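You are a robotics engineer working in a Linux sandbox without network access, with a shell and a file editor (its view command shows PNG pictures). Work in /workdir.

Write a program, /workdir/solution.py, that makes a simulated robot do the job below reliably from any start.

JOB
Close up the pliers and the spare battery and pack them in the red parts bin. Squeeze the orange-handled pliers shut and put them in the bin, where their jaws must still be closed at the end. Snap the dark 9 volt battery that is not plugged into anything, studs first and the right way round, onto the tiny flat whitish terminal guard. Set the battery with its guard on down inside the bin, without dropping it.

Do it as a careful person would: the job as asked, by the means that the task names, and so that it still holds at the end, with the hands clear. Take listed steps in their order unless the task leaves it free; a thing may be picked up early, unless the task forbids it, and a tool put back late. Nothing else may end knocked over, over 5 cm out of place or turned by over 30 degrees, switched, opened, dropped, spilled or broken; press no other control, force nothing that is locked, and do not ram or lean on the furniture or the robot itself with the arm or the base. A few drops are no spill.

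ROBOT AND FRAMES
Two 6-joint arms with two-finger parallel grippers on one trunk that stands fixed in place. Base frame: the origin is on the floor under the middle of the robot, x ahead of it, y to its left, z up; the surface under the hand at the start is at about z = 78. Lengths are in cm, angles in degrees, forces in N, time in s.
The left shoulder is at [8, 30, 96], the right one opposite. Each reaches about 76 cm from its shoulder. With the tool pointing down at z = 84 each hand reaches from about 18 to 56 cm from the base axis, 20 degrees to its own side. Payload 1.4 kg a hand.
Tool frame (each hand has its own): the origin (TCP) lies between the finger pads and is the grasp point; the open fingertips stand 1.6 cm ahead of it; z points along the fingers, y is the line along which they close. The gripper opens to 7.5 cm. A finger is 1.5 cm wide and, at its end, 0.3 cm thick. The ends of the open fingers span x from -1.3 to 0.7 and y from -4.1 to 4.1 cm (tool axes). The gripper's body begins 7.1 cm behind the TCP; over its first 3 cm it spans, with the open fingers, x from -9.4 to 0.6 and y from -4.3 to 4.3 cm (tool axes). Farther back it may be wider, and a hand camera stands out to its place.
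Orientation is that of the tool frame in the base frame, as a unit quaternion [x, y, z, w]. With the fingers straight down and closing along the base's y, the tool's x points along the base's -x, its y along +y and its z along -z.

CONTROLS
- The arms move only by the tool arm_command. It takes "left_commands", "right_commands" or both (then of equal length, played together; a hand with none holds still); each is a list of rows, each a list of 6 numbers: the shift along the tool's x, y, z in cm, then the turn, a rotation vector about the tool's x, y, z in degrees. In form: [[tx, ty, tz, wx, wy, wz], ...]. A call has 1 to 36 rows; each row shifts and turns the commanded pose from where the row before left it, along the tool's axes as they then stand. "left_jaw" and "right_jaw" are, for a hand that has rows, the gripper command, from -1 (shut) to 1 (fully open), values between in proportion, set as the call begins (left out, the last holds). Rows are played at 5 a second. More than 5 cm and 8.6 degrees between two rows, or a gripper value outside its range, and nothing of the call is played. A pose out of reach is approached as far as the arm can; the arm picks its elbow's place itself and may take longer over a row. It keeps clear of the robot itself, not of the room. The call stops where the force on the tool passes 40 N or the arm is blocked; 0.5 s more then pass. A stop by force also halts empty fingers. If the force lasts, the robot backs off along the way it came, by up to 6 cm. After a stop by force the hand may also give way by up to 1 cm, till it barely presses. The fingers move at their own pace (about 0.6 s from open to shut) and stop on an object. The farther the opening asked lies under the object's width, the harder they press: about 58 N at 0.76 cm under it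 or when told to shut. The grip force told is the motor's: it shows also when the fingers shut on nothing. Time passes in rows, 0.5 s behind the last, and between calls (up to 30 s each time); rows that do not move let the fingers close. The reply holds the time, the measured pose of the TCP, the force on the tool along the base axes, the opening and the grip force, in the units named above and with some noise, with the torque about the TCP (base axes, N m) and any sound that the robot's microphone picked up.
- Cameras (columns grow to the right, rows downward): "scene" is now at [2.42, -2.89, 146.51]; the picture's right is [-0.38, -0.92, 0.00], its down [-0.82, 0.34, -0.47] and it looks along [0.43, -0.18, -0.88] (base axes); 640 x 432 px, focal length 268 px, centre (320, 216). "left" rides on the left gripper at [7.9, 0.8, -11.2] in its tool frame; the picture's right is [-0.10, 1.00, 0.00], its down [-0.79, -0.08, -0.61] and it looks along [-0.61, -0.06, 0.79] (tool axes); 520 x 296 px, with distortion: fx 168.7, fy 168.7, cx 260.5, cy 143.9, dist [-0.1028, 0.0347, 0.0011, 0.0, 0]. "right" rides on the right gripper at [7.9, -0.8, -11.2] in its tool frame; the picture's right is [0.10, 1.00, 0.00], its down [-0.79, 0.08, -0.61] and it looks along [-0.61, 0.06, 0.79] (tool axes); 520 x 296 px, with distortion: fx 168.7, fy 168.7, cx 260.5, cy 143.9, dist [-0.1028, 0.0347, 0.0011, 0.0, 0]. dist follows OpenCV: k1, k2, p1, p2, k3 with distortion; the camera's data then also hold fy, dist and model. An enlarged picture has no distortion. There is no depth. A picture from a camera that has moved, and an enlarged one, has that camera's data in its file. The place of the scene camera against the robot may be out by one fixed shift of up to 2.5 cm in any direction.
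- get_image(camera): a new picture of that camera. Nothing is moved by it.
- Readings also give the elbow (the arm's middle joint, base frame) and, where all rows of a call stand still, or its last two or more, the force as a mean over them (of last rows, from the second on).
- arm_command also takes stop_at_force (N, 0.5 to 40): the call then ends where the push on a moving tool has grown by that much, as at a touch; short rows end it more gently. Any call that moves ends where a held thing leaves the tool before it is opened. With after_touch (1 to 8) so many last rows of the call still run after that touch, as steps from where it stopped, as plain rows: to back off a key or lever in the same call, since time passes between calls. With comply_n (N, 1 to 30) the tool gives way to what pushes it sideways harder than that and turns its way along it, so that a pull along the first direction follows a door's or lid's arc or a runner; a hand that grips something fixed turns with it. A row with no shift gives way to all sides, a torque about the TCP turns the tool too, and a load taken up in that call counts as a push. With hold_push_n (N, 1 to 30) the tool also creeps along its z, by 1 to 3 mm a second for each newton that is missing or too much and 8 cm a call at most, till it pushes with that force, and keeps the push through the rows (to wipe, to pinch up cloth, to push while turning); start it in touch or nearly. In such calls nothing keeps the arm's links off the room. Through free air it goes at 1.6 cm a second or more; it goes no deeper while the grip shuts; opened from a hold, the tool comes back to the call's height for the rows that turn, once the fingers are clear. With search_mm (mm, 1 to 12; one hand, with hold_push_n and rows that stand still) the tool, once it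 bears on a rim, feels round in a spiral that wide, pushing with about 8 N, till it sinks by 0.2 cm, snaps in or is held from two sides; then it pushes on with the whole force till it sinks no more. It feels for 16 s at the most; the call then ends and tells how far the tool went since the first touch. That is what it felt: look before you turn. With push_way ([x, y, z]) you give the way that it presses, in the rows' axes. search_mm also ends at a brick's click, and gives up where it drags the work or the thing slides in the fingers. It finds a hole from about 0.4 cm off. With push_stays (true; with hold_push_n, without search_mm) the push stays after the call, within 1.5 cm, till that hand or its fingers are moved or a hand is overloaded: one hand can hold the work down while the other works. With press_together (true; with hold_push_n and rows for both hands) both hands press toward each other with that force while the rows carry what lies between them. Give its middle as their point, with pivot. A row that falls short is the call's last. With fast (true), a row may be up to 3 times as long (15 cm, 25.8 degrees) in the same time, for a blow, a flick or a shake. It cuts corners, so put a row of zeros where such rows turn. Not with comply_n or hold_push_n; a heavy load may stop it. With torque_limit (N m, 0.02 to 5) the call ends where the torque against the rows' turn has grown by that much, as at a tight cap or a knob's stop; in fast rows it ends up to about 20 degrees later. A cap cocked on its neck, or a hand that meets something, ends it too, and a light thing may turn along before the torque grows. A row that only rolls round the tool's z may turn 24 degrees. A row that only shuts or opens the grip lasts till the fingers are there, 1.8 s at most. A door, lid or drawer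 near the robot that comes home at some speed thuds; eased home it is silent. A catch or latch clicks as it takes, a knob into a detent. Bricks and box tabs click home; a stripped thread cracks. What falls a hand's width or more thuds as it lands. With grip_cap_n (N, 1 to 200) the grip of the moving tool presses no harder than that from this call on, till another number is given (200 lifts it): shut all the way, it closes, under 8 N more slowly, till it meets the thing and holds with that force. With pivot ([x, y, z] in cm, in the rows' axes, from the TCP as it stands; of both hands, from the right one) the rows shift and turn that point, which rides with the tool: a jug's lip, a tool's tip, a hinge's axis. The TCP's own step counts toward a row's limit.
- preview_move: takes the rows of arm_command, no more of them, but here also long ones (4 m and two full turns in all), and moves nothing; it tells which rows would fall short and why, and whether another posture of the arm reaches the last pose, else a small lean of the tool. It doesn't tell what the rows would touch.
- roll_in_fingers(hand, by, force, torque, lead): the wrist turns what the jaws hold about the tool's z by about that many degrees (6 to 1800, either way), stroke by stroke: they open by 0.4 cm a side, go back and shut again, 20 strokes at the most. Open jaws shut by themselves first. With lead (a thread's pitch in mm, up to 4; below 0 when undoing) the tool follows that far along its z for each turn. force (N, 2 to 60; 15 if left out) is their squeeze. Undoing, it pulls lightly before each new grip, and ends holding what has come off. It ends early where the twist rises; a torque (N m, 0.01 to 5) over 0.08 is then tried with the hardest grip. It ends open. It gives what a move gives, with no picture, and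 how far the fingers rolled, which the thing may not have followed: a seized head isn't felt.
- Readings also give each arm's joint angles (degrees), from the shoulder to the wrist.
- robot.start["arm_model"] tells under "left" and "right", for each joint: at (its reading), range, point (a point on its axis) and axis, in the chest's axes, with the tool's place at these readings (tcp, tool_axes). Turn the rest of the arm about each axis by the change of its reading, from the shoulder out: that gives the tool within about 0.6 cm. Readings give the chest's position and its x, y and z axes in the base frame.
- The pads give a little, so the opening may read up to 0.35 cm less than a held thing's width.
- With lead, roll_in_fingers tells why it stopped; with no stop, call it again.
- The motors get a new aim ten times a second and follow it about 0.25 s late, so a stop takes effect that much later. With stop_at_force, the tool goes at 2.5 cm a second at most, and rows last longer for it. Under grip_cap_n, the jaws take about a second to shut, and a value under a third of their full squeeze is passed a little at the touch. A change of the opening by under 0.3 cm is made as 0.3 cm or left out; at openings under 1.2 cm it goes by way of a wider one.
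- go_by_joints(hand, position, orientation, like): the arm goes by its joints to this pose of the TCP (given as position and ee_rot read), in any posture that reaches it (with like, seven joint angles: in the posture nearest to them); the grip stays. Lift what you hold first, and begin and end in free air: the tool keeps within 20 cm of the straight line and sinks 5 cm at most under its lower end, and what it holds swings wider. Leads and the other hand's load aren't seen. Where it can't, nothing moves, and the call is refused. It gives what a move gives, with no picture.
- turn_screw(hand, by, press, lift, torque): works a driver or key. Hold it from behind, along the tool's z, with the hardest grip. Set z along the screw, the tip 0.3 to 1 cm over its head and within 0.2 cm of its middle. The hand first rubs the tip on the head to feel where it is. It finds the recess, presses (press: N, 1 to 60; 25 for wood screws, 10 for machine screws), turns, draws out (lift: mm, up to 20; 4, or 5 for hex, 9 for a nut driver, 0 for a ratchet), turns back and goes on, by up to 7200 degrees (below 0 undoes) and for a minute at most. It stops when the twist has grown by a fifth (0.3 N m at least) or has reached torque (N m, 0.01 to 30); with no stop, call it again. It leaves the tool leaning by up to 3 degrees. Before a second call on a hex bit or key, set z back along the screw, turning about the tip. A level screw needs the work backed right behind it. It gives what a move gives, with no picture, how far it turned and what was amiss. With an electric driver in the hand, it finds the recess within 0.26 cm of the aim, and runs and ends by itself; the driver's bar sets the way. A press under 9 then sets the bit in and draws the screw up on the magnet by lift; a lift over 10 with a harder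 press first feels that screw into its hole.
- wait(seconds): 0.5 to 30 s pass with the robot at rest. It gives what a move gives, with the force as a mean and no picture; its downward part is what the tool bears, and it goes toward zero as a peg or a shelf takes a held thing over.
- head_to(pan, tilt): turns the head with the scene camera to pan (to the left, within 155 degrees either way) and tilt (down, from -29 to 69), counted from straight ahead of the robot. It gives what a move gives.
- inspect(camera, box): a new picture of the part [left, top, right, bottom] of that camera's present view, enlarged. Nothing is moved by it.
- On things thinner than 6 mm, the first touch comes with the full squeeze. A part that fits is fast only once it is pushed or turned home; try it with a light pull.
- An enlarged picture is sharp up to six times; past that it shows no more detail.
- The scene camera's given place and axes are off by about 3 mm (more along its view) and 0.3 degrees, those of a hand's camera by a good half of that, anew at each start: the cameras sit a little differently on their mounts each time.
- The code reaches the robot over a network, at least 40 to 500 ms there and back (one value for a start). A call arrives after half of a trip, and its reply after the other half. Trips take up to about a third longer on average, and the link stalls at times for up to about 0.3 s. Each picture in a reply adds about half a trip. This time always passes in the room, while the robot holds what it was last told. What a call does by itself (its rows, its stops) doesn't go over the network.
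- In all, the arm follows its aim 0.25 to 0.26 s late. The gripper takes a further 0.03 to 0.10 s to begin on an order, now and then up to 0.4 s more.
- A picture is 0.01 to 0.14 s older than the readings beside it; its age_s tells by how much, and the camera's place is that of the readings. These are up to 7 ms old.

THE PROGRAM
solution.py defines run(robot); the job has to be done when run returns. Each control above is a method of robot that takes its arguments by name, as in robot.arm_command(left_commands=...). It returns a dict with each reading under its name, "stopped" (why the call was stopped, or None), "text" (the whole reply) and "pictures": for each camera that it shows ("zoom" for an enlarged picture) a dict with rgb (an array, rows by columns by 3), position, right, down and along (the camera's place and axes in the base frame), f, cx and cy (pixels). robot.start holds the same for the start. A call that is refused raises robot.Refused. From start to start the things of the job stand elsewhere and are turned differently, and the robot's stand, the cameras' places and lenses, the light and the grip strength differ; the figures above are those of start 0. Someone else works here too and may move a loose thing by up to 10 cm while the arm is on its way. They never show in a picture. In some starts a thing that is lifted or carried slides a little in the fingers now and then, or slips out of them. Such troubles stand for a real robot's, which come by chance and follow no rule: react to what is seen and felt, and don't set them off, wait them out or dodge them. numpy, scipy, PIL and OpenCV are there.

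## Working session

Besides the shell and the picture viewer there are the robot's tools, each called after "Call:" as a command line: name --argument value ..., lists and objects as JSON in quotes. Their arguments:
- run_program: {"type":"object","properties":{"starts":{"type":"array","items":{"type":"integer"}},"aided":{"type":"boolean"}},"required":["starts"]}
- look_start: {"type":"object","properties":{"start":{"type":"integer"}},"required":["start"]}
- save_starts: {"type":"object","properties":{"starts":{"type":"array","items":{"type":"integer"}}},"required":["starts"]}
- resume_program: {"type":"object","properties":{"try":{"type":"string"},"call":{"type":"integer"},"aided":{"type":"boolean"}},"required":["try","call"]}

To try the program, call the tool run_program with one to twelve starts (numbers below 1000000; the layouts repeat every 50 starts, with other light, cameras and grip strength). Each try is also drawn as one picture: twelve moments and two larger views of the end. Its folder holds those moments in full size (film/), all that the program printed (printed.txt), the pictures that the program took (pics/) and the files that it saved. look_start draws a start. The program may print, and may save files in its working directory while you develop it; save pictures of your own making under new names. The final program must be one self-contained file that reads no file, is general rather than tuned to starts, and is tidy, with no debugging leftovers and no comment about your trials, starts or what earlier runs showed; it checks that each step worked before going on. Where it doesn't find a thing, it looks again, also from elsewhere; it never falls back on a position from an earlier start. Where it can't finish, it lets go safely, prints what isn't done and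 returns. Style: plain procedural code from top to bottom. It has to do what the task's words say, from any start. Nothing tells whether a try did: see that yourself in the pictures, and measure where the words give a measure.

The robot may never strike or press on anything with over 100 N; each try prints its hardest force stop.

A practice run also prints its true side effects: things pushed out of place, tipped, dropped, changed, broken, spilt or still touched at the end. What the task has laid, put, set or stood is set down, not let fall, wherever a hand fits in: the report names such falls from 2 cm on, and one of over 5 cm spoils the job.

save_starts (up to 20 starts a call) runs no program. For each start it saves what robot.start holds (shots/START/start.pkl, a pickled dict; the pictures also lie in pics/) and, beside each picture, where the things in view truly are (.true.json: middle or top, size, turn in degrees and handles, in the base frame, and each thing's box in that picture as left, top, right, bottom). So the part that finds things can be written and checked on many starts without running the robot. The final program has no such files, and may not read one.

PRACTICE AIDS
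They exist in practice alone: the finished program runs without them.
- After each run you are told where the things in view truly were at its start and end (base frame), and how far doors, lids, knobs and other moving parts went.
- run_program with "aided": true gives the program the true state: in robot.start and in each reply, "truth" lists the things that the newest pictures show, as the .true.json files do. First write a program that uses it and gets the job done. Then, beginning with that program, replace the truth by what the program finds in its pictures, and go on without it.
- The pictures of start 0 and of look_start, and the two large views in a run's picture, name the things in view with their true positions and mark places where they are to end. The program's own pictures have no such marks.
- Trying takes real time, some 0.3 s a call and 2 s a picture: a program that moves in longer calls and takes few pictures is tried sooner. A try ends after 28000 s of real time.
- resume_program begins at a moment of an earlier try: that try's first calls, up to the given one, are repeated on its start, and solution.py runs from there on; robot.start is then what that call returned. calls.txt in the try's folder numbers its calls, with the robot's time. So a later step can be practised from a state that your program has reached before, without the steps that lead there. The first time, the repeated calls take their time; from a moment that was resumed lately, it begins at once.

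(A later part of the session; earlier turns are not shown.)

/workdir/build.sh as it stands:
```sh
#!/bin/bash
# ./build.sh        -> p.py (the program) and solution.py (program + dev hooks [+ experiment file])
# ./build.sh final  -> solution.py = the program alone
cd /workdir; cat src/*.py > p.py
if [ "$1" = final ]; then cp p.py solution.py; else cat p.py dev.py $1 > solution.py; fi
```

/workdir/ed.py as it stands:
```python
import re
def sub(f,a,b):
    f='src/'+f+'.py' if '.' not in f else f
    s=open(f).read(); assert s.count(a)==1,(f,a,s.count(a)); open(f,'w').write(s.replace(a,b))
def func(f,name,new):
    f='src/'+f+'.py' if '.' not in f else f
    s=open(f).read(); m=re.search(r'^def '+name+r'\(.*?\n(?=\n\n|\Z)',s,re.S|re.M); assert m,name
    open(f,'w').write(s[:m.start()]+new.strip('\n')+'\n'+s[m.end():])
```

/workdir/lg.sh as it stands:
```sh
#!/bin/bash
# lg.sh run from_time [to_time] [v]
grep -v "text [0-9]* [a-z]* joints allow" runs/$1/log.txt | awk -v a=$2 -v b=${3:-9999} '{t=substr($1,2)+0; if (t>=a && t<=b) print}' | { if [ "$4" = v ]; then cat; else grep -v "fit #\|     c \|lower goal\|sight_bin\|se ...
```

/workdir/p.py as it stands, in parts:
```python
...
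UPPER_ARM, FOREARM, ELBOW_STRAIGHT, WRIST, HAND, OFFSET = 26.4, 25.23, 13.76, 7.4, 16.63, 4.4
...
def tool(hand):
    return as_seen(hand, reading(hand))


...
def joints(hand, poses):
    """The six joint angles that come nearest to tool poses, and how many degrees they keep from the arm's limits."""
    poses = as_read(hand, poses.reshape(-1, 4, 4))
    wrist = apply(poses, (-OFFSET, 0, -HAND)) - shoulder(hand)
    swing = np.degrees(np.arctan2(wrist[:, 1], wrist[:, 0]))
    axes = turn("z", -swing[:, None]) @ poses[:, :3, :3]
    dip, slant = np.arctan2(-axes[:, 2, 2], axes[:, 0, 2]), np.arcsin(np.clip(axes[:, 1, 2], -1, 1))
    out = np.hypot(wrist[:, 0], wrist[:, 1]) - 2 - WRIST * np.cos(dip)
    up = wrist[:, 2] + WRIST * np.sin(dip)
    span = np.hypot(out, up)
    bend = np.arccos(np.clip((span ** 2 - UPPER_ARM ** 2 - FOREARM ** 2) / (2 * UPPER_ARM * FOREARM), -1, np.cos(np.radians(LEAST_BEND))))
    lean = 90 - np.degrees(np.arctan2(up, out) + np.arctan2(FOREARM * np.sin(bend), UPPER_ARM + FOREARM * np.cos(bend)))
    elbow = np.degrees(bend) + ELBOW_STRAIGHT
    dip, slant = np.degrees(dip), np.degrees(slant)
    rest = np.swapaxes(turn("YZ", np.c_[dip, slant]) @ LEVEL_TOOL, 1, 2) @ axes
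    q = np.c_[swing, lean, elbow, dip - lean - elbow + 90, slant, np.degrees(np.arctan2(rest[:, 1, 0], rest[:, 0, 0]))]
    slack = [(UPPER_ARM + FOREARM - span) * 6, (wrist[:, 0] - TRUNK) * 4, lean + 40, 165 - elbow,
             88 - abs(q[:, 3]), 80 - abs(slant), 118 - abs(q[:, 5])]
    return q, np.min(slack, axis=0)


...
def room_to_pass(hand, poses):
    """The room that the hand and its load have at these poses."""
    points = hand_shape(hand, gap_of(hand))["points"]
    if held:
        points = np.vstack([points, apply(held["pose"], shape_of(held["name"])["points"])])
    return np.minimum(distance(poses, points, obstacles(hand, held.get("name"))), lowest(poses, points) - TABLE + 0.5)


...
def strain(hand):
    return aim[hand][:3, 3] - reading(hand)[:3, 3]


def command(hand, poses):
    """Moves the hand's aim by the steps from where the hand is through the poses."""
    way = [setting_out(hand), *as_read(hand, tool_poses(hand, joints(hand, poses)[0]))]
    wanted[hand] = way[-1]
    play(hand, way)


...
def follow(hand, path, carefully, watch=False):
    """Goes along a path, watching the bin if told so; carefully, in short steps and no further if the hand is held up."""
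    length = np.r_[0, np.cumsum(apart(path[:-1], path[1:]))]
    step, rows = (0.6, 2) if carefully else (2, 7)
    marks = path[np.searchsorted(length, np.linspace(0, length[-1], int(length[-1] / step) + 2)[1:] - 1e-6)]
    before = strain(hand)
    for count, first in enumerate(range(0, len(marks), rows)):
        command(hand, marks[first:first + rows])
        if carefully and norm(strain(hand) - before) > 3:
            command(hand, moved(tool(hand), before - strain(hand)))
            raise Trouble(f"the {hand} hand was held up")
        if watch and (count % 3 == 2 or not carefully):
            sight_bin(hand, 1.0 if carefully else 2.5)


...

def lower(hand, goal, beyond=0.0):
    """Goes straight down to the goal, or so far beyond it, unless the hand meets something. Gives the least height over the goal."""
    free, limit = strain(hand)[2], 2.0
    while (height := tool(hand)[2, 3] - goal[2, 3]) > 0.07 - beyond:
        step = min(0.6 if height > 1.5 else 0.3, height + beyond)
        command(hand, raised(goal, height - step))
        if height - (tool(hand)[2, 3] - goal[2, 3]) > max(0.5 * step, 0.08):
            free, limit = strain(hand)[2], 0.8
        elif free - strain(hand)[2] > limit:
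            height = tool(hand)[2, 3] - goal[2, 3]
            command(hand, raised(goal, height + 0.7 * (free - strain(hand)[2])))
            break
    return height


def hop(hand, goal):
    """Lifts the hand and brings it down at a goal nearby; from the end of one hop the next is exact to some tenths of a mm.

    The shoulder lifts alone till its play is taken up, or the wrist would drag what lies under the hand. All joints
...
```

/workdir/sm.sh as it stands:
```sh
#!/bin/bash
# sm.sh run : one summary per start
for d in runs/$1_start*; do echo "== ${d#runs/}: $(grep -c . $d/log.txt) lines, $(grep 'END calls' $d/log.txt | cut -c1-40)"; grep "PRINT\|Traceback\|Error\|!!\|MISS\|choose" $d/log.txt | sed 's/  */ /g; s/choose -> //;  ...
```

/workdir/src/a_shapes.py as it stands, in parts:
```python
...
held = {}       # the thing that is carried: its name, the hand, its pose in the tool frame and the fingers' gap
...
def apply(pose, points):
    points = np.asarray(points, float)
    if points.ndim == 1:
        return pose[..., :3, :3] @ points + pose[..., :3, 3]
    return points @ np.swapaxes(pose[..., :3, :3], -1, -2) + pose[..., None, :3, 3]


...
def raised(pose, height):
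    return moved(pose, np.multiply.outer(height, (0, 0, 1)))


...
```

```bash
cd /workdir && ls runs | tail -20; ./sm.sh 027; cat off.py t8.py | head -80
```

```text
021_start3
021_start39
021_start6
022_start22
022_start29
022_start3
022_start39
022_start6
022_start7
023_start39
024_start39
025_start39
026_start39
027_start0
027_start1
027_start12
027_start14
027_start22
027_start31
028_start14
== 027_start0: 524 lines, [684] END calls 499 real 1313 cpu 156 {'
[49] pliers right width 6.5 goal [ 48.94 -10.82 78.36] y-90.2 t2.1 final True
[87] pliers right width 6.56 goal [ 49.28 -10.87 78.68] y-89.6 t2.2 final True
[131] PRINT Trouble: the pliers did not come down where it should.
[141] pliers right width 6.53 goal [49.17 -9.67 78.37] y-89.9 t0.9 final True
[204] battery left width 2.6 goal [34.16 16.09 78.6 ] y137.5 t0.0 final True
[247] battery left width 2.55 goal [34.16 16.09 78.6 ] y137.5 t0.0 final True
[264] battery left width 2.55 goal [34.16 16.09 78.6 ] y137.5 t0.0 final True
[324] MISS [ 0.04 -0.1 ]
[328] !! arm_command 278 None snap
[339] battery left width 2.53 goal [30. 9. 78.4] y-120.0 t0.0 final False
[374] battery right width 2.6 goal [ 44.81 -12.49 78.91] y89.9 t3.8 final True
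[418] battery right width 2.55 goal [ 44.95 -11.95 78.82] y90.7 t0.6 final True
[455] battery right width 2.53 goal [ 52.91 -11.94 78.94] y-159.5 t4.8 final True
[478] PRINT Trouble: the right arm is at the end of its reach.
[487] battery right width 2.53 goal [ 53.09 -12.35 78.87] y-153.6 t3.2 final True
[507] battery right width 2.53 goal [ 52.91 -13.91 79.06] y-1.3 t11.9 final True
[539] PRINT Trouble: no hand has room to move the battery.
[559] PRINT Trouble: no hand has room to move the battery.
[559] PRINT Trouble: no hand has room to move the battery.
[559] PRINT Trouble: no hand has room to move the battery.
[559] PRINT Trouble: no hand has room to move the battery.
[559] PRINT Trouble: no hand has room to move the battery.
[559] PRINT Trouble: no hand has room to move the battery.
[559] PRINT Trouble: no hand has room to move the battery.
[684] PRINT Not done: the battery is not packed.
== 027_start1: 615 lines, [644] END calls 621 real 903 cpu 77 {'he
[44] pliers left width 6.5 goal [53.2 -9.3 78.94] y-82.7 t16.0 final True
[69] PRINT Trouble: the pliers is not where it was.
[116] PRINT Trouble: the pliers is not where it was.
[123] pliers right width 6.5 goal [ 29.53 -22.73 78. ] y-90.0 t0.0 final False
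[155] pliers right width 6.54 goal [ 32.53 -22.73 78. ] y-90.0 t0.0 final False
[181] pliers left width 6.5 goal [53.17 -9.3 78.76] y-81.3 t14.0 final True
[217] PRINT Trouble: the left hand was held up.
[232] pliers left width 6.55 goal [53.63 -9.14 79.55] y-78.2 t14.5 final True
[314] PRINT Trouble: the left hand was held up.
[356] PRINT Trouble: no hand has room to move the pliers.
[432] PRINT Trouble: the pliers is not where it was.
[528] PRINT Trouble: the pliers is not where it was.
[570] PRINT Trouble: the right hand has no free way.
[638] PRINT Trouble: the pliers is not where it was.
[641] PRINT Trouble: the right hand was held up.
[644] PRINT Trouble: the right hand was held up.
[644] PRINT Not done: the pliers are not packed shut; the guard is not on the battery; the battery is not pack
== 027_start12: 231 lines, [249] END calls 235 real 423 cpu 37 {'he
[29] PRINT Trouble: the pliers is not where it was.
[103] pliers right width 6.5 goal [ 56.54 -16.76 78.64] y-84.4 t13.5 final True
[146] pliers right width 6.5 goal [ 56.83 -16.64 78.63] y-80.4 t12.9 final True
[212] battery left width 2.6 goal [37.67 4.61 78.6 ] y-139.8 t0.0 final True
[243] PRINT Trouble: the battery is not where it was.
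[249] PRINT Trouble: the bin cannot be found.
[249] PRINT Trouble: the bin cannot be found.
[249] PRINT Trouble: the bin cannot be found.
[249] PRINT Trouble: the bin cannot be found.
[249] PRINT Trouble: the bin cannot be found.
[249] PRINT Trouble: the bin cannot be found.
[249] PRINT Trouble: the bin cannot be found.
[249] PRINT Trouble: the bin cannot be found.
[249] PRINT Not done: the guard is not on the battery; the battery is not packed.
== 027_start14: 815 lines, [1030] END calls 793 real 1660 cpu 77 {'
[53] pliers right width 6.5 goal [61.65 -9.92 78.66] y-97.2 t9.5 final True
[93] PRINT Trouble: the pliers cannot be seen in the fingers.
[104] pliers right width 6.5 goal [61.63 -9.84 78.59] y-97.9 t9.4 final True
[120] PRINT Trouble: the pliers cannot be seen in the fingers.
[128] pliers right width 6.5 goal [61.62 -9.91 79.28] y-98.9 t11.6 final True
[217] guard left width 2.0 goal [39. 18. 78.] y150.0 t0.0 final True
[273] guard left width 1.9 goal [39. 18. 78.] y150.0 t0.0 final True
[303] battery left width 2.6 goal [39.01 17.97 78.6 ] y149.8 t0.0 final True
[326] PRINT Trouble: the fingers did not get down beside the battery.
[332] battery left width 2.6 goal [39. 17.9 78.6] y149.4 t0.0 final True
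[371] battery left width 2.52 goal [39. 17.9 78.6] y149.4 t0.0 final True
[388] battery left width 2.52 goal [39. 17.9 78.6] y149.4 t0.0 final True
[428] MISS [-0.12 0.16]
[475] MISS [-0.14 0.24]
[522] MISS [-0. 0.24]
[570] MISS [0.09 0.33]
[594] battery left width 2.52 goal [36. 15. 78.] y150.0 t0.0 final True
[621] PRINT Trouble: the battery does not snap onto the guard.
[628] battery left width 2.6 goal [37.56 19.65 78.6 ] y149.6 t0.0 final True
[667] battery left width 2.55 goal [37.56 19.65 78.6 ] y149.6 t0.0 final True
[684] battery left width 2.55 goal [37.56 19.65 78.6 ] y149.6 t0.0 final True
[730] MISS [-0.26 -0.26]
[781] MISS [-0.2 0.16]
[852] MISS [0.14 0.24]
[855] !! arm_command 669 None snap
[866] battery left width 2.52 goal [36. 15. 78.4] y120.0 t0.0 final False
[900] battery right width 2.6 goal [ 64.82 -11.41 79. ] y159.9 t7.2 final True
[952] battery right width 2.52 goal [ 64.97 -11.02 79.02] y162.9 t8.2 final True
[1030] PRINT Done.
== 027_start22: 325 lines, [485] END calls 336 real 912 cpu 160 {'h
[48] pliers right width 6.5 goal [56.13 -9.97 79.33] y-90.8 t4.7 final True
[86] pliers right width 6.46 goal [56.24 -9.92 78.34] y-90.4 t3.4 final True
[150] PRINT Trouble: the pliers did not come down where it should.
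[166] pliers right width 6.46 goal [56.46 -9.79 78.35] y-86.2 t2.3 final True
[219] guard left width 2.0 goal [36. 6. 78.] y-120.0 t0.0 final True
[280] PRINT Trouble: no hand has room to move the guard.
[304] PRINT Trouble: no hand has room to move the guard.
[304] PRINT Trouble: no hand has room to move the guard.
[304] PRINT Trouble: no hand has room to move the guard.
[304] PRINT Trouble: no hand has room to move the guard.
[304] PRINT Trouble: no hand has room to move the guard.
[304] PRINT Trouble: no hand has room to move the guard.
[304] PRINT Trouble: no hand has room to move the guard.
[304] PRINT Trouble: no hand has room to move the guard.
[485] PRINT Not done: the guard is not on the battery; the battery is not packed.
== 027_start31: 355 lines, [479] END calls 328 real 889 cpu 56 {'he
[30] PRINT Trouble: the pliers is not where it was.
[88] pliers left width 6.5 goal [56.35 15.17 78.82] y80.7 t18.1 final True
[143] PRINT Trouble: the left hand was held up.
[160] pliers left width 6.25 goal [56.05 15.25 78.75] y82.1 t14.6 final True
[180] PRINT Trouble: the pliers cannot be seen in the fingers.
[192] pliers left width 6.25 goal [56.17 15.21 78.78] y82.1 t15.7 final True
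[212] PRINT Trouble: the pliers cannot be seen in the fingers.
[225] pliers left width 6.25 goal [56.27 15.27 78.84] y80.9 t15.5 final True
[245] PRINT Trouble: the pliers cannot be seen in the fingers.
[257] pliers left width 6.25 goal [56.6 15.21 78.93] y78.6 t18.1 final True
[276] PRINT Trouble: the pliers cannot be seen in the fingers.
[291] pliers left width 6.25 goal [56.17 15.37 78.81] y81.2 t15.9 final True
[311] PRINT Trouble: the pliers cannot be seen in the fingers.
[325] pliers left width 6.25 goal [56. 15.22 78.8 ] y81.6 t15.1 final True
[345] PRINT Trouble: the pliers cannot be seen in the fingers.
[360] pliers left width 6.25 goal [56.23 15.35 78.83] y80.9 t15.5 final True
[379] PRINT Trouble: the pliers cannot be seen in the fingers.
[393] pliers left width 6.25 goal [56.4 15.24 79.02] y81.6 t17.2 final True
[416] PRINT Trouble: the pliers cannot be seen in the fingers.
[416] pliers left width 6.25 goal [35.53 -4.72 78. ] y-90.0 t0.0 final True
[437] pliers left width 6.25 goal [35.53 -4.72 78. ] y-90.0 t0.0 final True
[479] PRINT Not done: the pliers are not packed shut; the guard is not on the battery; the battery is not pack
"""offline helpers"""
import json,time,pickle,sys
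import p
from p import *
np.set_printoptions(precision=1,suppress=True,linewidth=190)
NAMES={'bin':'red parts bin','battery':'spare 9 volt battery','guard':'battery terminal guard'}
def truth_of(T):
    fl=lambda c,y:frame([c[0],c[1],78],turn('z',y))
    W={n:fl(T[k]['centre'],T[k]['yaw']) for n,k in NAMES.items() if k in T}
    if 'pliers handle' in T:W['pliers']=fl(T['pliers handle']['pivot'],T['orange combination pliers']['yaw']+15)
    return W
def truth(s):
    T={}
    for c in ('scene','left','right'):
        for t in json.load(open(f'shots/{s}/pics/000_{c}.true.json'))['things']: T[t['name']]=t
    return truth_of(T)
def reset():
    things.clear();held.clear();state.update({'opening':30,'face':1,'guarded':False,'head error':0.})
    for h in SIDE: error[h]=(np.zeros(3),np.eye(3))
def yaw(X): return np.degrees(np.arctan2(X[1,0],X[0,0]))
def draw(view,name,pose,im=None,col=(0,255,0)):
    im=view['rgb'].copy() if im is None else im
    for u in project(view,outline(view,name,pose)[0]): cv2.circle(im,(int(round(u[0])),int(round(u[1]))),1,col,-1)
    return im
def sheet(ims,cols,w=320,out='v/a.png'):
    ims=[cv2.resize(i,(w,int(w*0.62)),interpolation=cv2.INTER_AREA) for i in ims];ims+=[ims[0]*0]*(-len(ims)%cols)
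    cv2.imwrite(out,np.vstack([np.hstack(ims[i:i+cols]) for i in range(0,len(ims),cols)])[...,::-1])
class Crop:
    def __init__(s,pics):s.pics=pics
    def inspect(s,camera,box):
        c=s.pics[camera];H,W=c['rgb'].shape[:2];k=min(W/(box[2]-box[0]),2.5)
        M=np.array([[k,0,-k*box[0]],[0,k,-k*box[1]]],float)
        return {'pictures':{'zoom':dict(c,rgb=cv2.warpAffine(c['rgb'],M,(int(k*(box[2]-box[0])),int(k*(box[3]-box[1]))),flags=cv2.INTER_CUBIC),f=c['f']*k,cx=k*(c['cx']-box[0]),cy=k*(c['cy']-box[1]))}}
from off import *
def setup(s):
    reset();things.update(truth(s));bx=round((things['battery'][0,3]+2))
    m=(GRID[...,0]>bx-27)&(GRID[...,0]<bx+8)
    state['free']=cv2.distanceTransform(m.astype('u1'),cv2.DIST_L2,5)/4
def desc(X):
    L=inv(things['bin'])@X
    return f"{L[:2,3]} y{yaw(L):.0f} t{np.degrees(np.arccos(min(L[2,2],1))):.0f}"
def bring(name,goals,left_out=()):
    out=''
    for k in range(3):
        t=time.time()
        try:h,g,w,goal,final=choose(name,goals(),left_out)
        except Trouble as e: return out+' FAIL '+str(e)
        G=[(h,g,w,0)]
        here=rooms(name,things[name][None],G)[0,0];there=rooms(name,goal[None],G,left_out,0.7)[0,0]
        own=distance(goal,shape_of(name)['points'],obstacles('left',name,*left_out))[0]
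        out+=f" | {h[0]} w{w} p{np.degrees(np.arccos(-g[2,2])):.0f} {here:.1f}/{there:.1f}/{own:.1f} {desc(goal)} {time.time()-t:.0f}s"
        things[name]=goal
        if final:return out
    return out+' LOOP'
if __name__=='__main__':
  for s in range(int(sys.argv[1]),int(sys.argv[2])):
    setup(s)
    G=grips_of('jaws');r=rooms('pliers',things['pliers'][None],G)[:,0]
    line=f"{s} jaws {r.max():.1f}"
    state['opening']=0
    line+=' P'+bring('pliers',lambda:goals_in_bin('pliers'))
    things['pliers']=levelled('pliers',things['pliers'])
    line+='\n     G %.1f snap %.1f'%(rooms('guard',things['guard'][None],grips_of('guard')).max(),rooms('battery',raised(things['guard'],0.6)[None],grips_of('battery'),('guard',),0).max())
    line+=' S'+bring('battery',lambda:(raised(things['guard'],0.6)[None],np.array([3.]),np.zeros(1)),('guard',))
    things.pop('guard');state['guarded']=True
    line+='\n     B'+bring('battery',lambda:goals_in_bin('battery'))
    print(line,flush=True)
```

```bash
cd /workdir && W=170 ./lg.sh 027_start0 118 132 v; echo; W=170 ./lg.sh 027_start14 316 327 v; echo; W=170 ./lg.sh 027_start22 135 151 v | grep -v "fit #"
```

```text
[118] lower goal [49.3 -7.1 80.49]
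[119] c [49.33 -6.95 84.12] r [-0.08 0.41 -0.01] F [7.1, 3.8, -3.6] gap 6.53 strain [0.48 0.55 0.91] 
[120] c [49.19 -7.11 82.25] r [-0.37 1.21 0.24] F [11.2, 6.9, -4.1] gap 6.53 strain [0.66 0.61 2.2 ] 
[121] c [49.44 -6.87 81.95] r [ 0.3 -0.03 0.11] F [1.4, 1.2, -2.0] gap 6.53 strain [0.59 0.42 1.9 ] 
[122] c [49.25 -6.96 81.76] r [0.23 0.21 0.14] F [-1.2, -1.2, -3.7] gap 6.53 strain [0.69 0.32 1.79] 
[123] c [49.29 -6.9 81.75] r [ 0.28 -0.36 0.15] F [13.1, 7.5, -2.3] gap 6.53 strain [0.73 0.13 1.51] 
[124] c [49.27 -6.96 81.68] r [ 0.29 -0.33 -0.09] F [-5.6, -2.1, -3.0] gap 6.53 strain [ 0.76 -0.01 1.27] 
[125] c [49.28 -7.07 81.7 ] r [ 0.38 -0.1 -0.06] F [-6.0, -2.9, -3.1] gap 6.53 strain [ 0.78 -0.04 0.95] 
[126] c [49.41 -7.24 82.38] r [ 0.06 -0.08 -0.07] F [-7.4, -3.4, -3.9] gap 6.53 strain [0.64 0.09 0.86] 
[126] lower -> right height 1.21 off [ 0.11 -0.14 1.89] [ 0.06 -0.08 -0.07] F [-7.4, -3.4, -3.9]
[131] PRINT Trouble: the pliers did not come down where it should.
[131] route -> right to [ 34.13 -37.18 99.13] q [-25. -1. 105. 63. 33. -66.] least 2.09 top 106 call 110

[316] fit #56 left battery 0.97 moved [-0.1 -0.01 0.12] [-0.11 -0.04 0.03]
[316] look -> left battery [58.87 21.08 78. ] y-90.2 t0.0 err [ 0.3 1.08 -0.17] [-1.64 1.65 2.07] TRUE [58.0, 20.0, 80.3] y-90.0 t0
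[316] lower goal [58.48 21.08 82.61]
[317] c [58.69 21.03 85.23] r [-0.16 -0.73 -0.11] F [5.6, -2.7, 1.5] gap 4.2 strain [0.08 0.11 0.53] 
[318] c [58.34 21.03 84.86] r [-0.1 0.09 0.12] F [-8.8, 1.8, -1.9] gap 4.2 strain [0.22 0.16 0.29] 
[320] c [58.64 20.99 84.87] r [-0.31 -0.5 0.09] F [-8.6, 1.8, -0.3] gap 4.2 strain [ 0.06 0.25 -0.31] 
[320] c [58.68 21.04 84.59] r [-0.18 -0.61 -0. ] F [-8.8, 1.5, 0.3] gap 4.2 strain [-0.13 0.3 -0.63] 
[322] c [58.29 21.13 84.71] r [0.03 0.31 0.02] F [2.4, -0.4, 0.1] gap 4.2 strain [ 0.07 0.25 -0.1 ] 
[322] lower -> left height 1.98 off [-0.19 0.04 2.1 ] [0.03 0.31 0.02] F [2.4, -0.4, 0.1]
[326] PRINT Trouble: the fingers did not get down beside the battery.
[326] route -> left to [36.3 39.08 98.83] q [ 25. -1. 105. 63. -33. 66.] least 3.18 top 99 call 258

[135] sight_bin -> right False err [0.67 1.27 0.24] [ 0.54 -1.7 1.18]
[137] check_grip -> slid 0.15 gap 6.46 in tool [ 3.75 -0.21 -0.34] now [56.49 -9.96 82.37] y-88.2 t2.9 TRUE [56.7, -6.7, 83.1] y-88.0 t3 pivot [55.6, -11.0, 82.9] open -0
[142] lower goal [56.23 -6.58 80.09]
[143] c [56.36 -6.57 84.02] r [ 0.25 -0.05 -0.12] F [7.7, 2.6, -4.2] gap 6.46 strain [0.99 0.64 2.49] 
[144] c [56.26 -6.52 84.01] r [ 0.09 -0.1 0.03] F [1.9, -0.5, -3.7] gap 6.46 strain [1.01 0.61 1.9 ] 
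[144] c [56.39 -6.53 83.78] r [ 0.42 -0.44 0.03] F [4.9, 2.1, -2.2] gap 6.46 strain [0.9 0.58 1.54] 
[145] c [56. -6.69 83.92] r [-0.4 0.63 -0.11] F [-12.7, -3.4, -4.8] gap 6.46 strain [1.11 0.67 2.06] 
[145] lower -> right height 3.69 off [-0.23 -0.11 3.83] [-0.4 0.63 -0.11] F [-12.7, -3.4, -4.8]
[150] PRINT Trouble: the pliers did not come down where it should.
[150] route -> right to [ 36.67 -36.73 99.24] q [-25. -1. 105. 63. 33. -66.] least 1.77 top 100 call 127
```

```bash
cd /workdir && cat x7.py; W=200 ./lg.sh 028_start14 0 9999 | head -70; grep -h -B1 "sight_bin -> .* False" runs/027_start*/log.txt | grep "fit #" | cut -c1-100 | head -30
```

```text
def experiment(robot):
    resume(robot, '027_start14', 337)
    hand = 'left'
    def tell(tag, h):
        s, a = misfit(h)
        log(tag, 'h', round(h, 2), 'tool', tool(hand)[:3, 3], 'q', link['left_joint angles'], 'guard', things['guard'][:2, 3], 'bat', things['battery'][:3, 3], 'F', link['left_contact_force'])
    level = tool(hand)[2, 3] - 0.32
    tell('A', 0.32)
    way = as_read(hand, nodded(hand, np.arange(0, 1.0, 0.07)))
    for k in range(10):
        play(hand, way[k:k + 2])
        tell(f'S{k}', max(tool(hand)[2, 3] - level, 0))
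[428] text 2 taken
[428] text 3 taken
[428] text 4 taken
[428] misfit -> h 0.32 off [-0.18 0.08] yaw 0.0 F [-1.0, 0.3, 1.9] TRUE [38.6, 16.2, 81.2] y150.0 t1 [38.4, 16.3, 78.3] y150.0 t0
[428] A h 0.32 tool [39.14 18.51 83.47] q [21.4, 26.5, 0.0, 104.9, 51.6, 71.3, -102.2] guard [38.71 18.24] bat [38.88 18.16 78.78] F [-1.0, 0.3, 1.9]
[432] misfit -> h 0.30 off [-0.17 0.07] yaw -0.0 F [-1.3, 1.1, 1.3] TRUE [38.6, 16.2, 81.1] y150.0 t1 [38.4, 16.3, 78.3] y150.0 t0
[432] S0 h 0.3 tool [39.13 18.52 83.45] q [21.4, 26.5, 0.0, 104.9, 51.6, 71.3, -102.2] guard [38.71 18.23] bat [38.88 18.16 78.77] F [-1.3, 1.1, 1.3]
[434] misfit -> h 0.08 off [-0.18 0.18] yaw 0.1 F [-3.0, 0.4, -0.5] TRUE [38.4, 16.2, 80.9] y150.0 t1 [38.3, 16.5, 78.3] y150.0 t0
[434] S1 h 0.08 tool [38.98 18.61 83.23] q [21.3, 26.9, 0.0, 105.0, 51.7, 71.3, -102.2] guard [38.53 18.39] bat [38.72 18.22 78.55] F [-3.0, 0.4, -0.5]
[435] misfit -> h 0.08 off [-0.19 0.19] yaw 0.1 F [-2.1, 0.0, 2.4] TRUE [38.4, 16.2, 80.9] y150.0 t1 [38.2, 16.5, 78.3] y150.0 t0
[435] S2 h 0.08 tool [38.98 18.59 83.23] q [21.4, 26.9, 0.0, 105.0, 51.6, 71.3, -102.1] guard [38.52 18.4 ] bat [38.71 18.22 78.56] F [-2.1, 0.0, 2.4]
[437] misfit -> h 0.08 off [-0.19 0.19] yaw 0.0 F [-0.8, -0.1, 1.5] TRUE [38.4, 16.2, 80.9] y150.0 t1 [38.2, 16.5, 78.3] y150.0 t0
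[437] S3 h 0.08 tool [39. 18.59 83.23] q [21.4, 26.9, 0.0, 105.0, 51.6, 71.3, -102.1] guard [38.54 18.4 ] bat [38.73 18.21 78.55] F [-0.8, -0.1, 1.5]
[438] misfit -> h 0.08 off [-0.19 0.19] yaw -0.0 F [0.8, -0.7, 2.4] TRUE [38.4, 16.2, 80.9] y150.0 t1 [38.2, 16.5, 78.3] y150.0 t0
[438] S4 h 0.08 tool [39. 18.57 83.23] q [21.4, 26.9, 0.0, 105.0, 51.5, 71.3, -102.1] guard [38.55 18.38] bat [38.74 18.2 78.54] F [0.8, -0.7, 2.4]
[440] misfit -> h 0.07 off [-0.19 0.2 ] yaw -0.0 F [-1.1, -0.2, 2.2] TRUE [38.4, 16.2, 80.9] y150.0 t1 [38.2, 16.5, 78.3] y150.0 t0
[440] S5 h 0.07 tool [38.99 18.6 83.22] q [21.3, 26.9, 0.0, 105.0, 51.6, 71.2, -102.1] guard [38.54 18.41] bat [38.73 18.21 78.54] F [-1.1, -0.2, 2.2]
[442] misfit -> h 0.07 off [-0.19 0.2 ] yaw -0.0 F [-1.4, -0.4, 2.7] TRUE [38.4, 16.2, 80.9] y150.0 t1 [38.2, 16.5, 78.3] y150.0 t0
[442] S6 h 0.07 tool [38.99 18.6 83.22] q [21.3, 26.9, 0.0, 105.0, 51.6, 71.2, -102.1] guard [38.54 18.42] bat [38.72 18.22 78.54] F [-1.4, -0.4, 2.7]
[443] misfit -> h 0.06 off [-0.18 0.2 ] yaw -0.0 F [-0.4, 0.3, 2.8] TRUE [38.4, 16.2, 80.9] y150.0 t1 [38.2, 16.5, 78.3] y150.0 t0
[443] S7 h 0.06 tool [39. 18.6 83.21] q [21.3, 26.9, 0.0, 105.0, 51.6, 71.2, -102.1] guard [38.56 18.42] bat [38.74 18.22 78.53] F [-0.4, 0.3, 2.8]
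[445] misfit -> h 0.06 off [-0.18 0.2 ] yaw -0.1 F [2.4, -1.0, 4.9] TRUE [38.4, 16.2, 80.9] y150.0 t1 [38.2, 16.5, 78.3] y150.0 t0
[445] S8 h 0.06 tool [39.01 18.58 83.21] q [21.4, 26.9, 0.0, 105.0, 51.5, 71.2, -102.0] guard [38.57 18.4 ] bat [38.76 18.2 78.54] F [2.4, -1.0, 4.9]
[446] misfit -> h 0.06 off [-0.18 0.2 ] yaw -0.2 F [1.4, 0.3, 4.0] TRUE [38.4, 16.2, 80.9] y150.0 t1 [38.2, 16.5, 78.3] y150.0 t0
[446] S9 h 0.06 tool [39.01 18.58 83.21] q [21.3, 26.9, 0.0, 105.0, 51.5, 71.2, -102.0] guard [38.57 18.4 ] bat [38.76 18.19 78.54] F [1.4, 0.3, 4.0]
[446] END calls 26 real 46 cpu 3 {'wait': (1, 2.65), 'get_image': (3, 1.28), 'inspect': (12, 1.25), 'arm_command': (10, 2.24)}
[446] truth bin [60.0, -6.3, 84.2] y0.0 t0
[446] truth battery [38.4, 16.2, 80.9] y150.0 t1
[446] truth guard [38.2, 16.5, 78.3] y150.0 t0
[446] truth pliers [62.5, -6.6, 79.3] y-97.0 t0 pivot [60.7, -10.6, 79.3] open -0.0
[609]    fit #155 right bin 0.58 moved [-0. -0.  0.] [-0. -0.  0.]
[613]    fit #156 right bin 0.57 moved [ 0.  0. -0.] [ 0. -0. -0.]
[616]    fit #157 right bin 0.55 moved [ 0.  0. -0.] [ 0. -0. -0.]
[620]    fit #158 right bin 0.59 moved [-0.  0. -0.] [-0.  0. -0.]
[243]    fit #46 left bin 0.27 moved [ 0.   -0.   -0.01] [ 0.03 -0.08 -0.01]
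[301]    fit #77 left bin 0.55 moved [ 0.  0. -0.] [0. 0. 0.]
[304]    fit #78 left bin 0.39 moved [ 0.  0. -0.] [-0.  0. -0.]
[407]    fit #114 left bin 0.52 moved [-0. -0.  0.] [ 0. -0.  0.]
```

```bash
cd /workdir && cp -r src bak/src_c5 && cat > /tmp/e1.py <<'EOF'
import sys; sys.path.insert(0,'/workdir')
from ed import *
# A, B
func('d_motion','lower','''
def lower(hand, goal, beyond=0.0):
    """Goes straight down to the goal, or so far beyond it, unless the hand meets something. Gives the least height over the goal.

    High above the goal a lag is more likely the joints' friction than a touch, so more of it is borne there.
    """
    free, limit = strain(hand)[2], 2.0
    while (height := tool(hand)[2, 3] - goal[2, 3]) > 0.07 - beyond:
        step = min(0.6 if height > 1.5 else 0.3, height + beyond)
        command(hand, raised(goal, height - step))
        if height - (tool(hand)[2, 3] - goal[2, 3]) > max(0.5 * step, 0.08):
            free, limit = min(free, strain(hand)[2]), 0.8
        elif free - strain(hand)[2] > np.clip(1.5 * height, limit, 3.5):
            height = tool(hand)[2, 3] - goal[2, 3]
            command(hand, raised(goal, height + 0.7 * (free - strain(hand)[2])))
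            break
    return height
''')
sub('d_motion','norm(strain(hand) - before) > 3:','norm(strain(hand) - before) > 4.5:')
# F
sub('b_plan','(UPPER_ARM + FOREARM - span) * 6,','(UPPER_ARM + FOREARM - span - 0.2) * 5,')
sub('b_plan','''    if held:
        points = np.vstack([points, apply(held["pose"]''','''    if held.get("hand") == hand:
        points = np.vstack([points, apply(held["pose"]''')
EOF
python3 /tmp/e1.py && ./build.sh && (python3 t29.py 0 20 > o1.txt & python3 t29.py 20 40 > o2.txt; wait; cat o1.txt o2.txt)
```

```text
0 P r w6.5 p10 3.0/1.0/0.3 t4 |S l w2.6 p10 3.0/3.0/6.0 |B r w2.6 p20 2.5/1.5/0.8 t9 lk 17 16s
1 P l w6.5 p20 3.0/0.9/0.4 t14 |G l w3.0 p10 3.0/3.0/6.0 |S l w2.6 p10 3.0/3.0/6.0 |B l w2.6 p10 3.0/3.0/6.0 >r w2.6 p10 3.0/1.5/1.8 t5 lk 19 35s
2 P r w6.5 p10 3.0/0.7/0.4 t16 |S l w2.6 p10 3.0/3.0/6.0 |B l w1.7 p10 3.0/3.0/6.0 >r w1.7 p20 3.0/1.5/1.6 t8 lk 17 23s
3 P r w6.5 p0 3.0/0.8/0.3 t19 |G l w2.0 p50 1.4/1.4/6.0 |S l w2.6 p20 2.2/3.0/6.0 |B r w2.6 p30 3.0/1.1/1.5 t9 lk 5 40s
4 P r w6.5 p0 3.0/0.9/0.3 t13 |G l w2.0 p40 2.4/3.0/6.0 |S l w2.6 p20 2.2/3.0/6.0 |B r w1.7 p20 3.0/1.4/1.5 t8 lk 2 27s
5 P r w6.5 p20 3.0/0.8/0.1 t19 |G l w2.0 p20 2.5/3.0/6.0 |S l w2.6 p20 3.0/3.0/6.0 |B r w1.7 p30 3.0/0.8/1.1 t11 lk 5 27s
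6 P r w6.5 p20 3.0/0.8/0.5 t17 |S l w2.6 p10 3.0/3.0/6.0 |B r w1.7 p10 3.0/1.5/1.5 t5 lk 9 14s
7 P r w6.5 p20 3.0/0.9/0.3 t3 |S l w2.6 p10 3.0/2.7/5.7 |B r w2.6 p50 2.8/1.2/0.9 t11 lk 10 18s
8 P r w6.5 p0 3.0/0.7/0.3 t6 |S l w2.6 p20 3.0/3.0/6.0 |B r w2.6 p20 2.9/1.1/1.4 t9 lk 15 18s
9 P r w6.5 p10 3.0/0.8/0.3 t9 |G l w3.0 p10 3.0/3.0/6.0 |S l w2.6 p10 3.0/3.0/6.0 |B r w2.6 p10 3.0/1.1/1.8 t5 lk 10 29s
10 P r w6.5 p30 3.0/0.9/0.3 t11 |G l w2.0 p10 3.0/3.0/6.0 |S l w2.6 p20 3.0/3.0/6.0 |B r w1.7 p40 3.0/0.9/0.8 t10 lk 4 28s
11 P r w6.5 p50 1.4/0.3/0.3 t9 |G l w2.0 p40 2.8/3.0/6.0 |S l w2.6 p30 3.0/1.0/6.0 |B l w1.7 p20 3.0/3.0/6.0 >l w1.7 p10 3.0/3.0/6.0 >l w2.6 p20 3.0/3.0/6.0 LOOP lk 4 43s
12 P r w6.5 p30 3.0/0.7/0.7 t19 |S l w2.6 p20 3.0/3.0/6.0 |B r w2.6 p0 3.0/1.8/1.2 t4 lk 9 13s
13 P r w6.5 p10 3.0/0.9/0.3 t4 |G l w2.0 p10 3.0/3.0/6.0 |S l w2.6 p20 3.0/3.0/6.0 |B l w1.7 p20 3.0/3.0/6.0 >r w2.6 p20 3.0/1.6/1.0 t10 lk 9 39s
14 P r w6.5 p30 3.0/0.9/0.3 t12 |G l w2.0 p10 3.0/3.0/6.0 |S l w2.6 p20 3.0/3.0/6.0 |B l w2.6 p10 3.0/3.0/6.0 >r w2.6 p30 3.0/0.8/1.0 t11 lk 4 35s
15 P r w6.5 p20 3.0/0.9/0.4 t5 |G l w2.0 p20 2.7/3.0/4.9 |S l w2.6 p10 3.0/3.0/6.0 |B l w1.7 p40 3.0/1.6/1.2 t13 lk 17 19s
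16 P r w6.5 p10 2.3/0.8/0.4 t6 |G l w3.0 p10 3.0/3.0/6.0 |S l w2.6 p10 3.0/3.0/6.0 |B r w1.7 p0 3.0/1.3/1.1 t1 lk 17 23s
17 P r w6.5 p20 3.0/1.0/0.4 t7 |G l w2.0 p20 2.8/3.0/6.0 |S l w2.6 p10 3.0/3.0/6.0 |B r w2.6 p10 3.0/1.3/1.4 t5 lk 10 22s
18 P r w6.5 p30 3.0/0.9/0.3 t3 |S l w2.6 p20 3.0/2.9/6.0 |B r w1.7 p40 3.0/1.4/1.2 t12 lk 15 13s
19 P r w6.5 p0 3.0/0.9/0.4 t16 |S l w2.6 p10 3.0/3.0/6.0 |B r w2.6 p20 2.5/1.5/1.6 t7 lk 10 12s
20 P r w6.5 p20 3.0/0.9/0.5 t16 |S l w2.6 p20 3.0/3.0/6.0 |B r w2.6 p20 3.0/1.6/1.6 t11 lk 9 12s
21 P r w6.5 p30 3.0/0.8/0.4 t3 |G l w2.0 p20 2.9/3.0/6.0 |S l w2.6 p20 3.0/3.0/6.0 |B l w1.7 p50 3.0/1.5/1.0 t8 lk 10 31s
22 P r w6.5 p20 3.0/0.9/0.3 t3 |G l w2.0 p20 2.2/2.8/6.0 |S l w2.6 p20 3.0/3.0/6.0 |B r w1.7 p30 3.0/1.3/1.2 t12 lk 10 27s
23 P r w6.5 p10 3.0/0.4/0.3 t19 |G l w2.0 p20 0.7/2.8/6.0 |S l w2.6 p20 3.0/3.0/6.0 |B r w2.6 p30 3.0/0.9/0.8 t7 lk 6 37s
24 P r w6.5 p20 3.0/0.9/0.3 t15 |G l w2.0 p40 2.3/3.0/2.1 |S l w2.6 p20 2.2/3.0/6.0 |B l w2.6 p20 3.0/3.0/6.0 >r w2.6 p20 3.0/1.0/1.9 t8 lk 2 39s
25 P l w6.5 p30 3.0/0.8/0.6 t14 |G l w2.0 p10 3.0/3.0/6.0 |S l w2.6 p20 3.0/3.0/6.0 |B r w1.7 p30 3.0/0.9/0.5 t8 lk 7 27s
26 P r w6.5 p0 3.0/0.6/0.2 t24 |G l w2.0 p10 3.0/3.0/6.0 |S l w2.6 p20 3.0/3.0/6.0 |B r w1.7 p50 3.0/0.6/1.1 t1 lk 6 26s
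27 P r w6.5 p10 3.0/0.9/0.3 t16 |G l w3.0 p20 3.0/3.0/5.9 |S l w2.6 p10 3.0/3.0/6.0 |B r w2.6 p30 3.0/1.6/1.1 t11 lk 17 25s
28 P l w6.5 p40 3.0/0.5/0.7 t15 |G l w2.0 p30 2.5/3.0/6.0 |S l w2.6 p20 3.0/3.0/6.0 |B l w2.6 p10 3.0/3.0/6.0 >r w2.6 p30 3.0/0.5/1.1 t8 lk 6 41s
29 P r w6.5 p0 3.0/0.6/0.4 t20 |G l w2.0 p50 1.4/1.4/5.6 |S l w2.6 p20 3.0/3.0/6.0 |B l w2.6 p20 3.0/3.0/6.0 >r w2.6 p30 3.0/1.1/1.4 t8 lk 5 45s
30 P r w6.5 p10 3.0/0.7/0.2 t16 |G l w2.0 p10 3.0/3.0/6.0 |S l w2.6 p20 2.2/3.0/6.0 |B l w1.7 p10 3.0/3.0/6.0 >r w2.6 p20 3.0/1.3/1.4 t6 lk 2 35s
31 P l w6.5 p10 3.0/0.9/0.2 t14 |G l w2.0 p40 3.0/3.0/6.0 |S l w1.7 p50 1.9/-5.7/6.0 >l w2.6 p10 3.0/3.0/6.0 |B l w2.6 p10 3.0/1.4/1.1 t6 lk 9 34s
32 P r w6.5 p20 2.7/1.0/0.4 t4 |G l w2.0 p40 2.4/3.0/6.0 |S l w2.6 p10 3.0/3.0/6.0 |B r w1.7 p10 2.3/1.5/0.9 t6 lk 9 27s
33 P r w6.5 p10 3.0/0.9/0.3 t19 |S l w2.6 p20 3.0/3.0/6.0 |B l w2.6 p20 3.0/3.0/6.0 >r w2.6 p30 3.0/1.1/1.5 t12 lk 4 19s
34 P r w6.5 p10 3.0/0.9/0.4 t2 |G l w3.0 p40 3.0/3.0/6.0 |S l w2.6 p10 3.0/3.0/6.0 |B r w2.6 p0 3.0/1.4/0.9 t2 lk 7 24s
35 P r w6.5 p20 3.0/0.9/0.3 t11 |G l w3.0 p40 2.1/3.0/5.9 |S l w2.6 p10 3.0/3.0/6.0 |B r w2.6 p30 3.0/1.6/0.8 t12 lk 17 18s
36 P l w6.5 p10 3.0/3.0/6.0 >r w6.5 p40 3.0/0.9/0.3 t1 |G l w2.0 p20 2.5/2.8/6.0 |S l w2.6 p10 3.0/3.0/6.0 |B r w2.6 p10 2.0/1.2/1.1 t4 lk 17 22s
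37 P r w6.5 p10 3.0/0.4/0.4 t29 |G l w2.0 p20 2.2/3.0/6.0 |S l w2.6 p30 3.0/1.0/6.0 |B l w1.7 p20 3.0/3.0/6.0 >r w1.7 p20 3.0/0.1/0.5 t7 lk 4 18s
38 P r w6.5 p0 2.2/0.8/0.3 t3 |G r w3.0 p40 2.2/3.0/6.0 |S l w2.6 p10 3.0/3.0/6.0 |B r w2.6 p10 2.1/1.4/1.6 t5 lk 10 13s
39 P r w6.5 p30 3.0/0.9/0.3 t4 |G l w3.0 p10 1.4/3.0/5.9 |S l w2.6 p10 3.0/3.0/6.0 |B r w2.6 p50 3.0/1.0/0.8 t8 lk 17 16s
```

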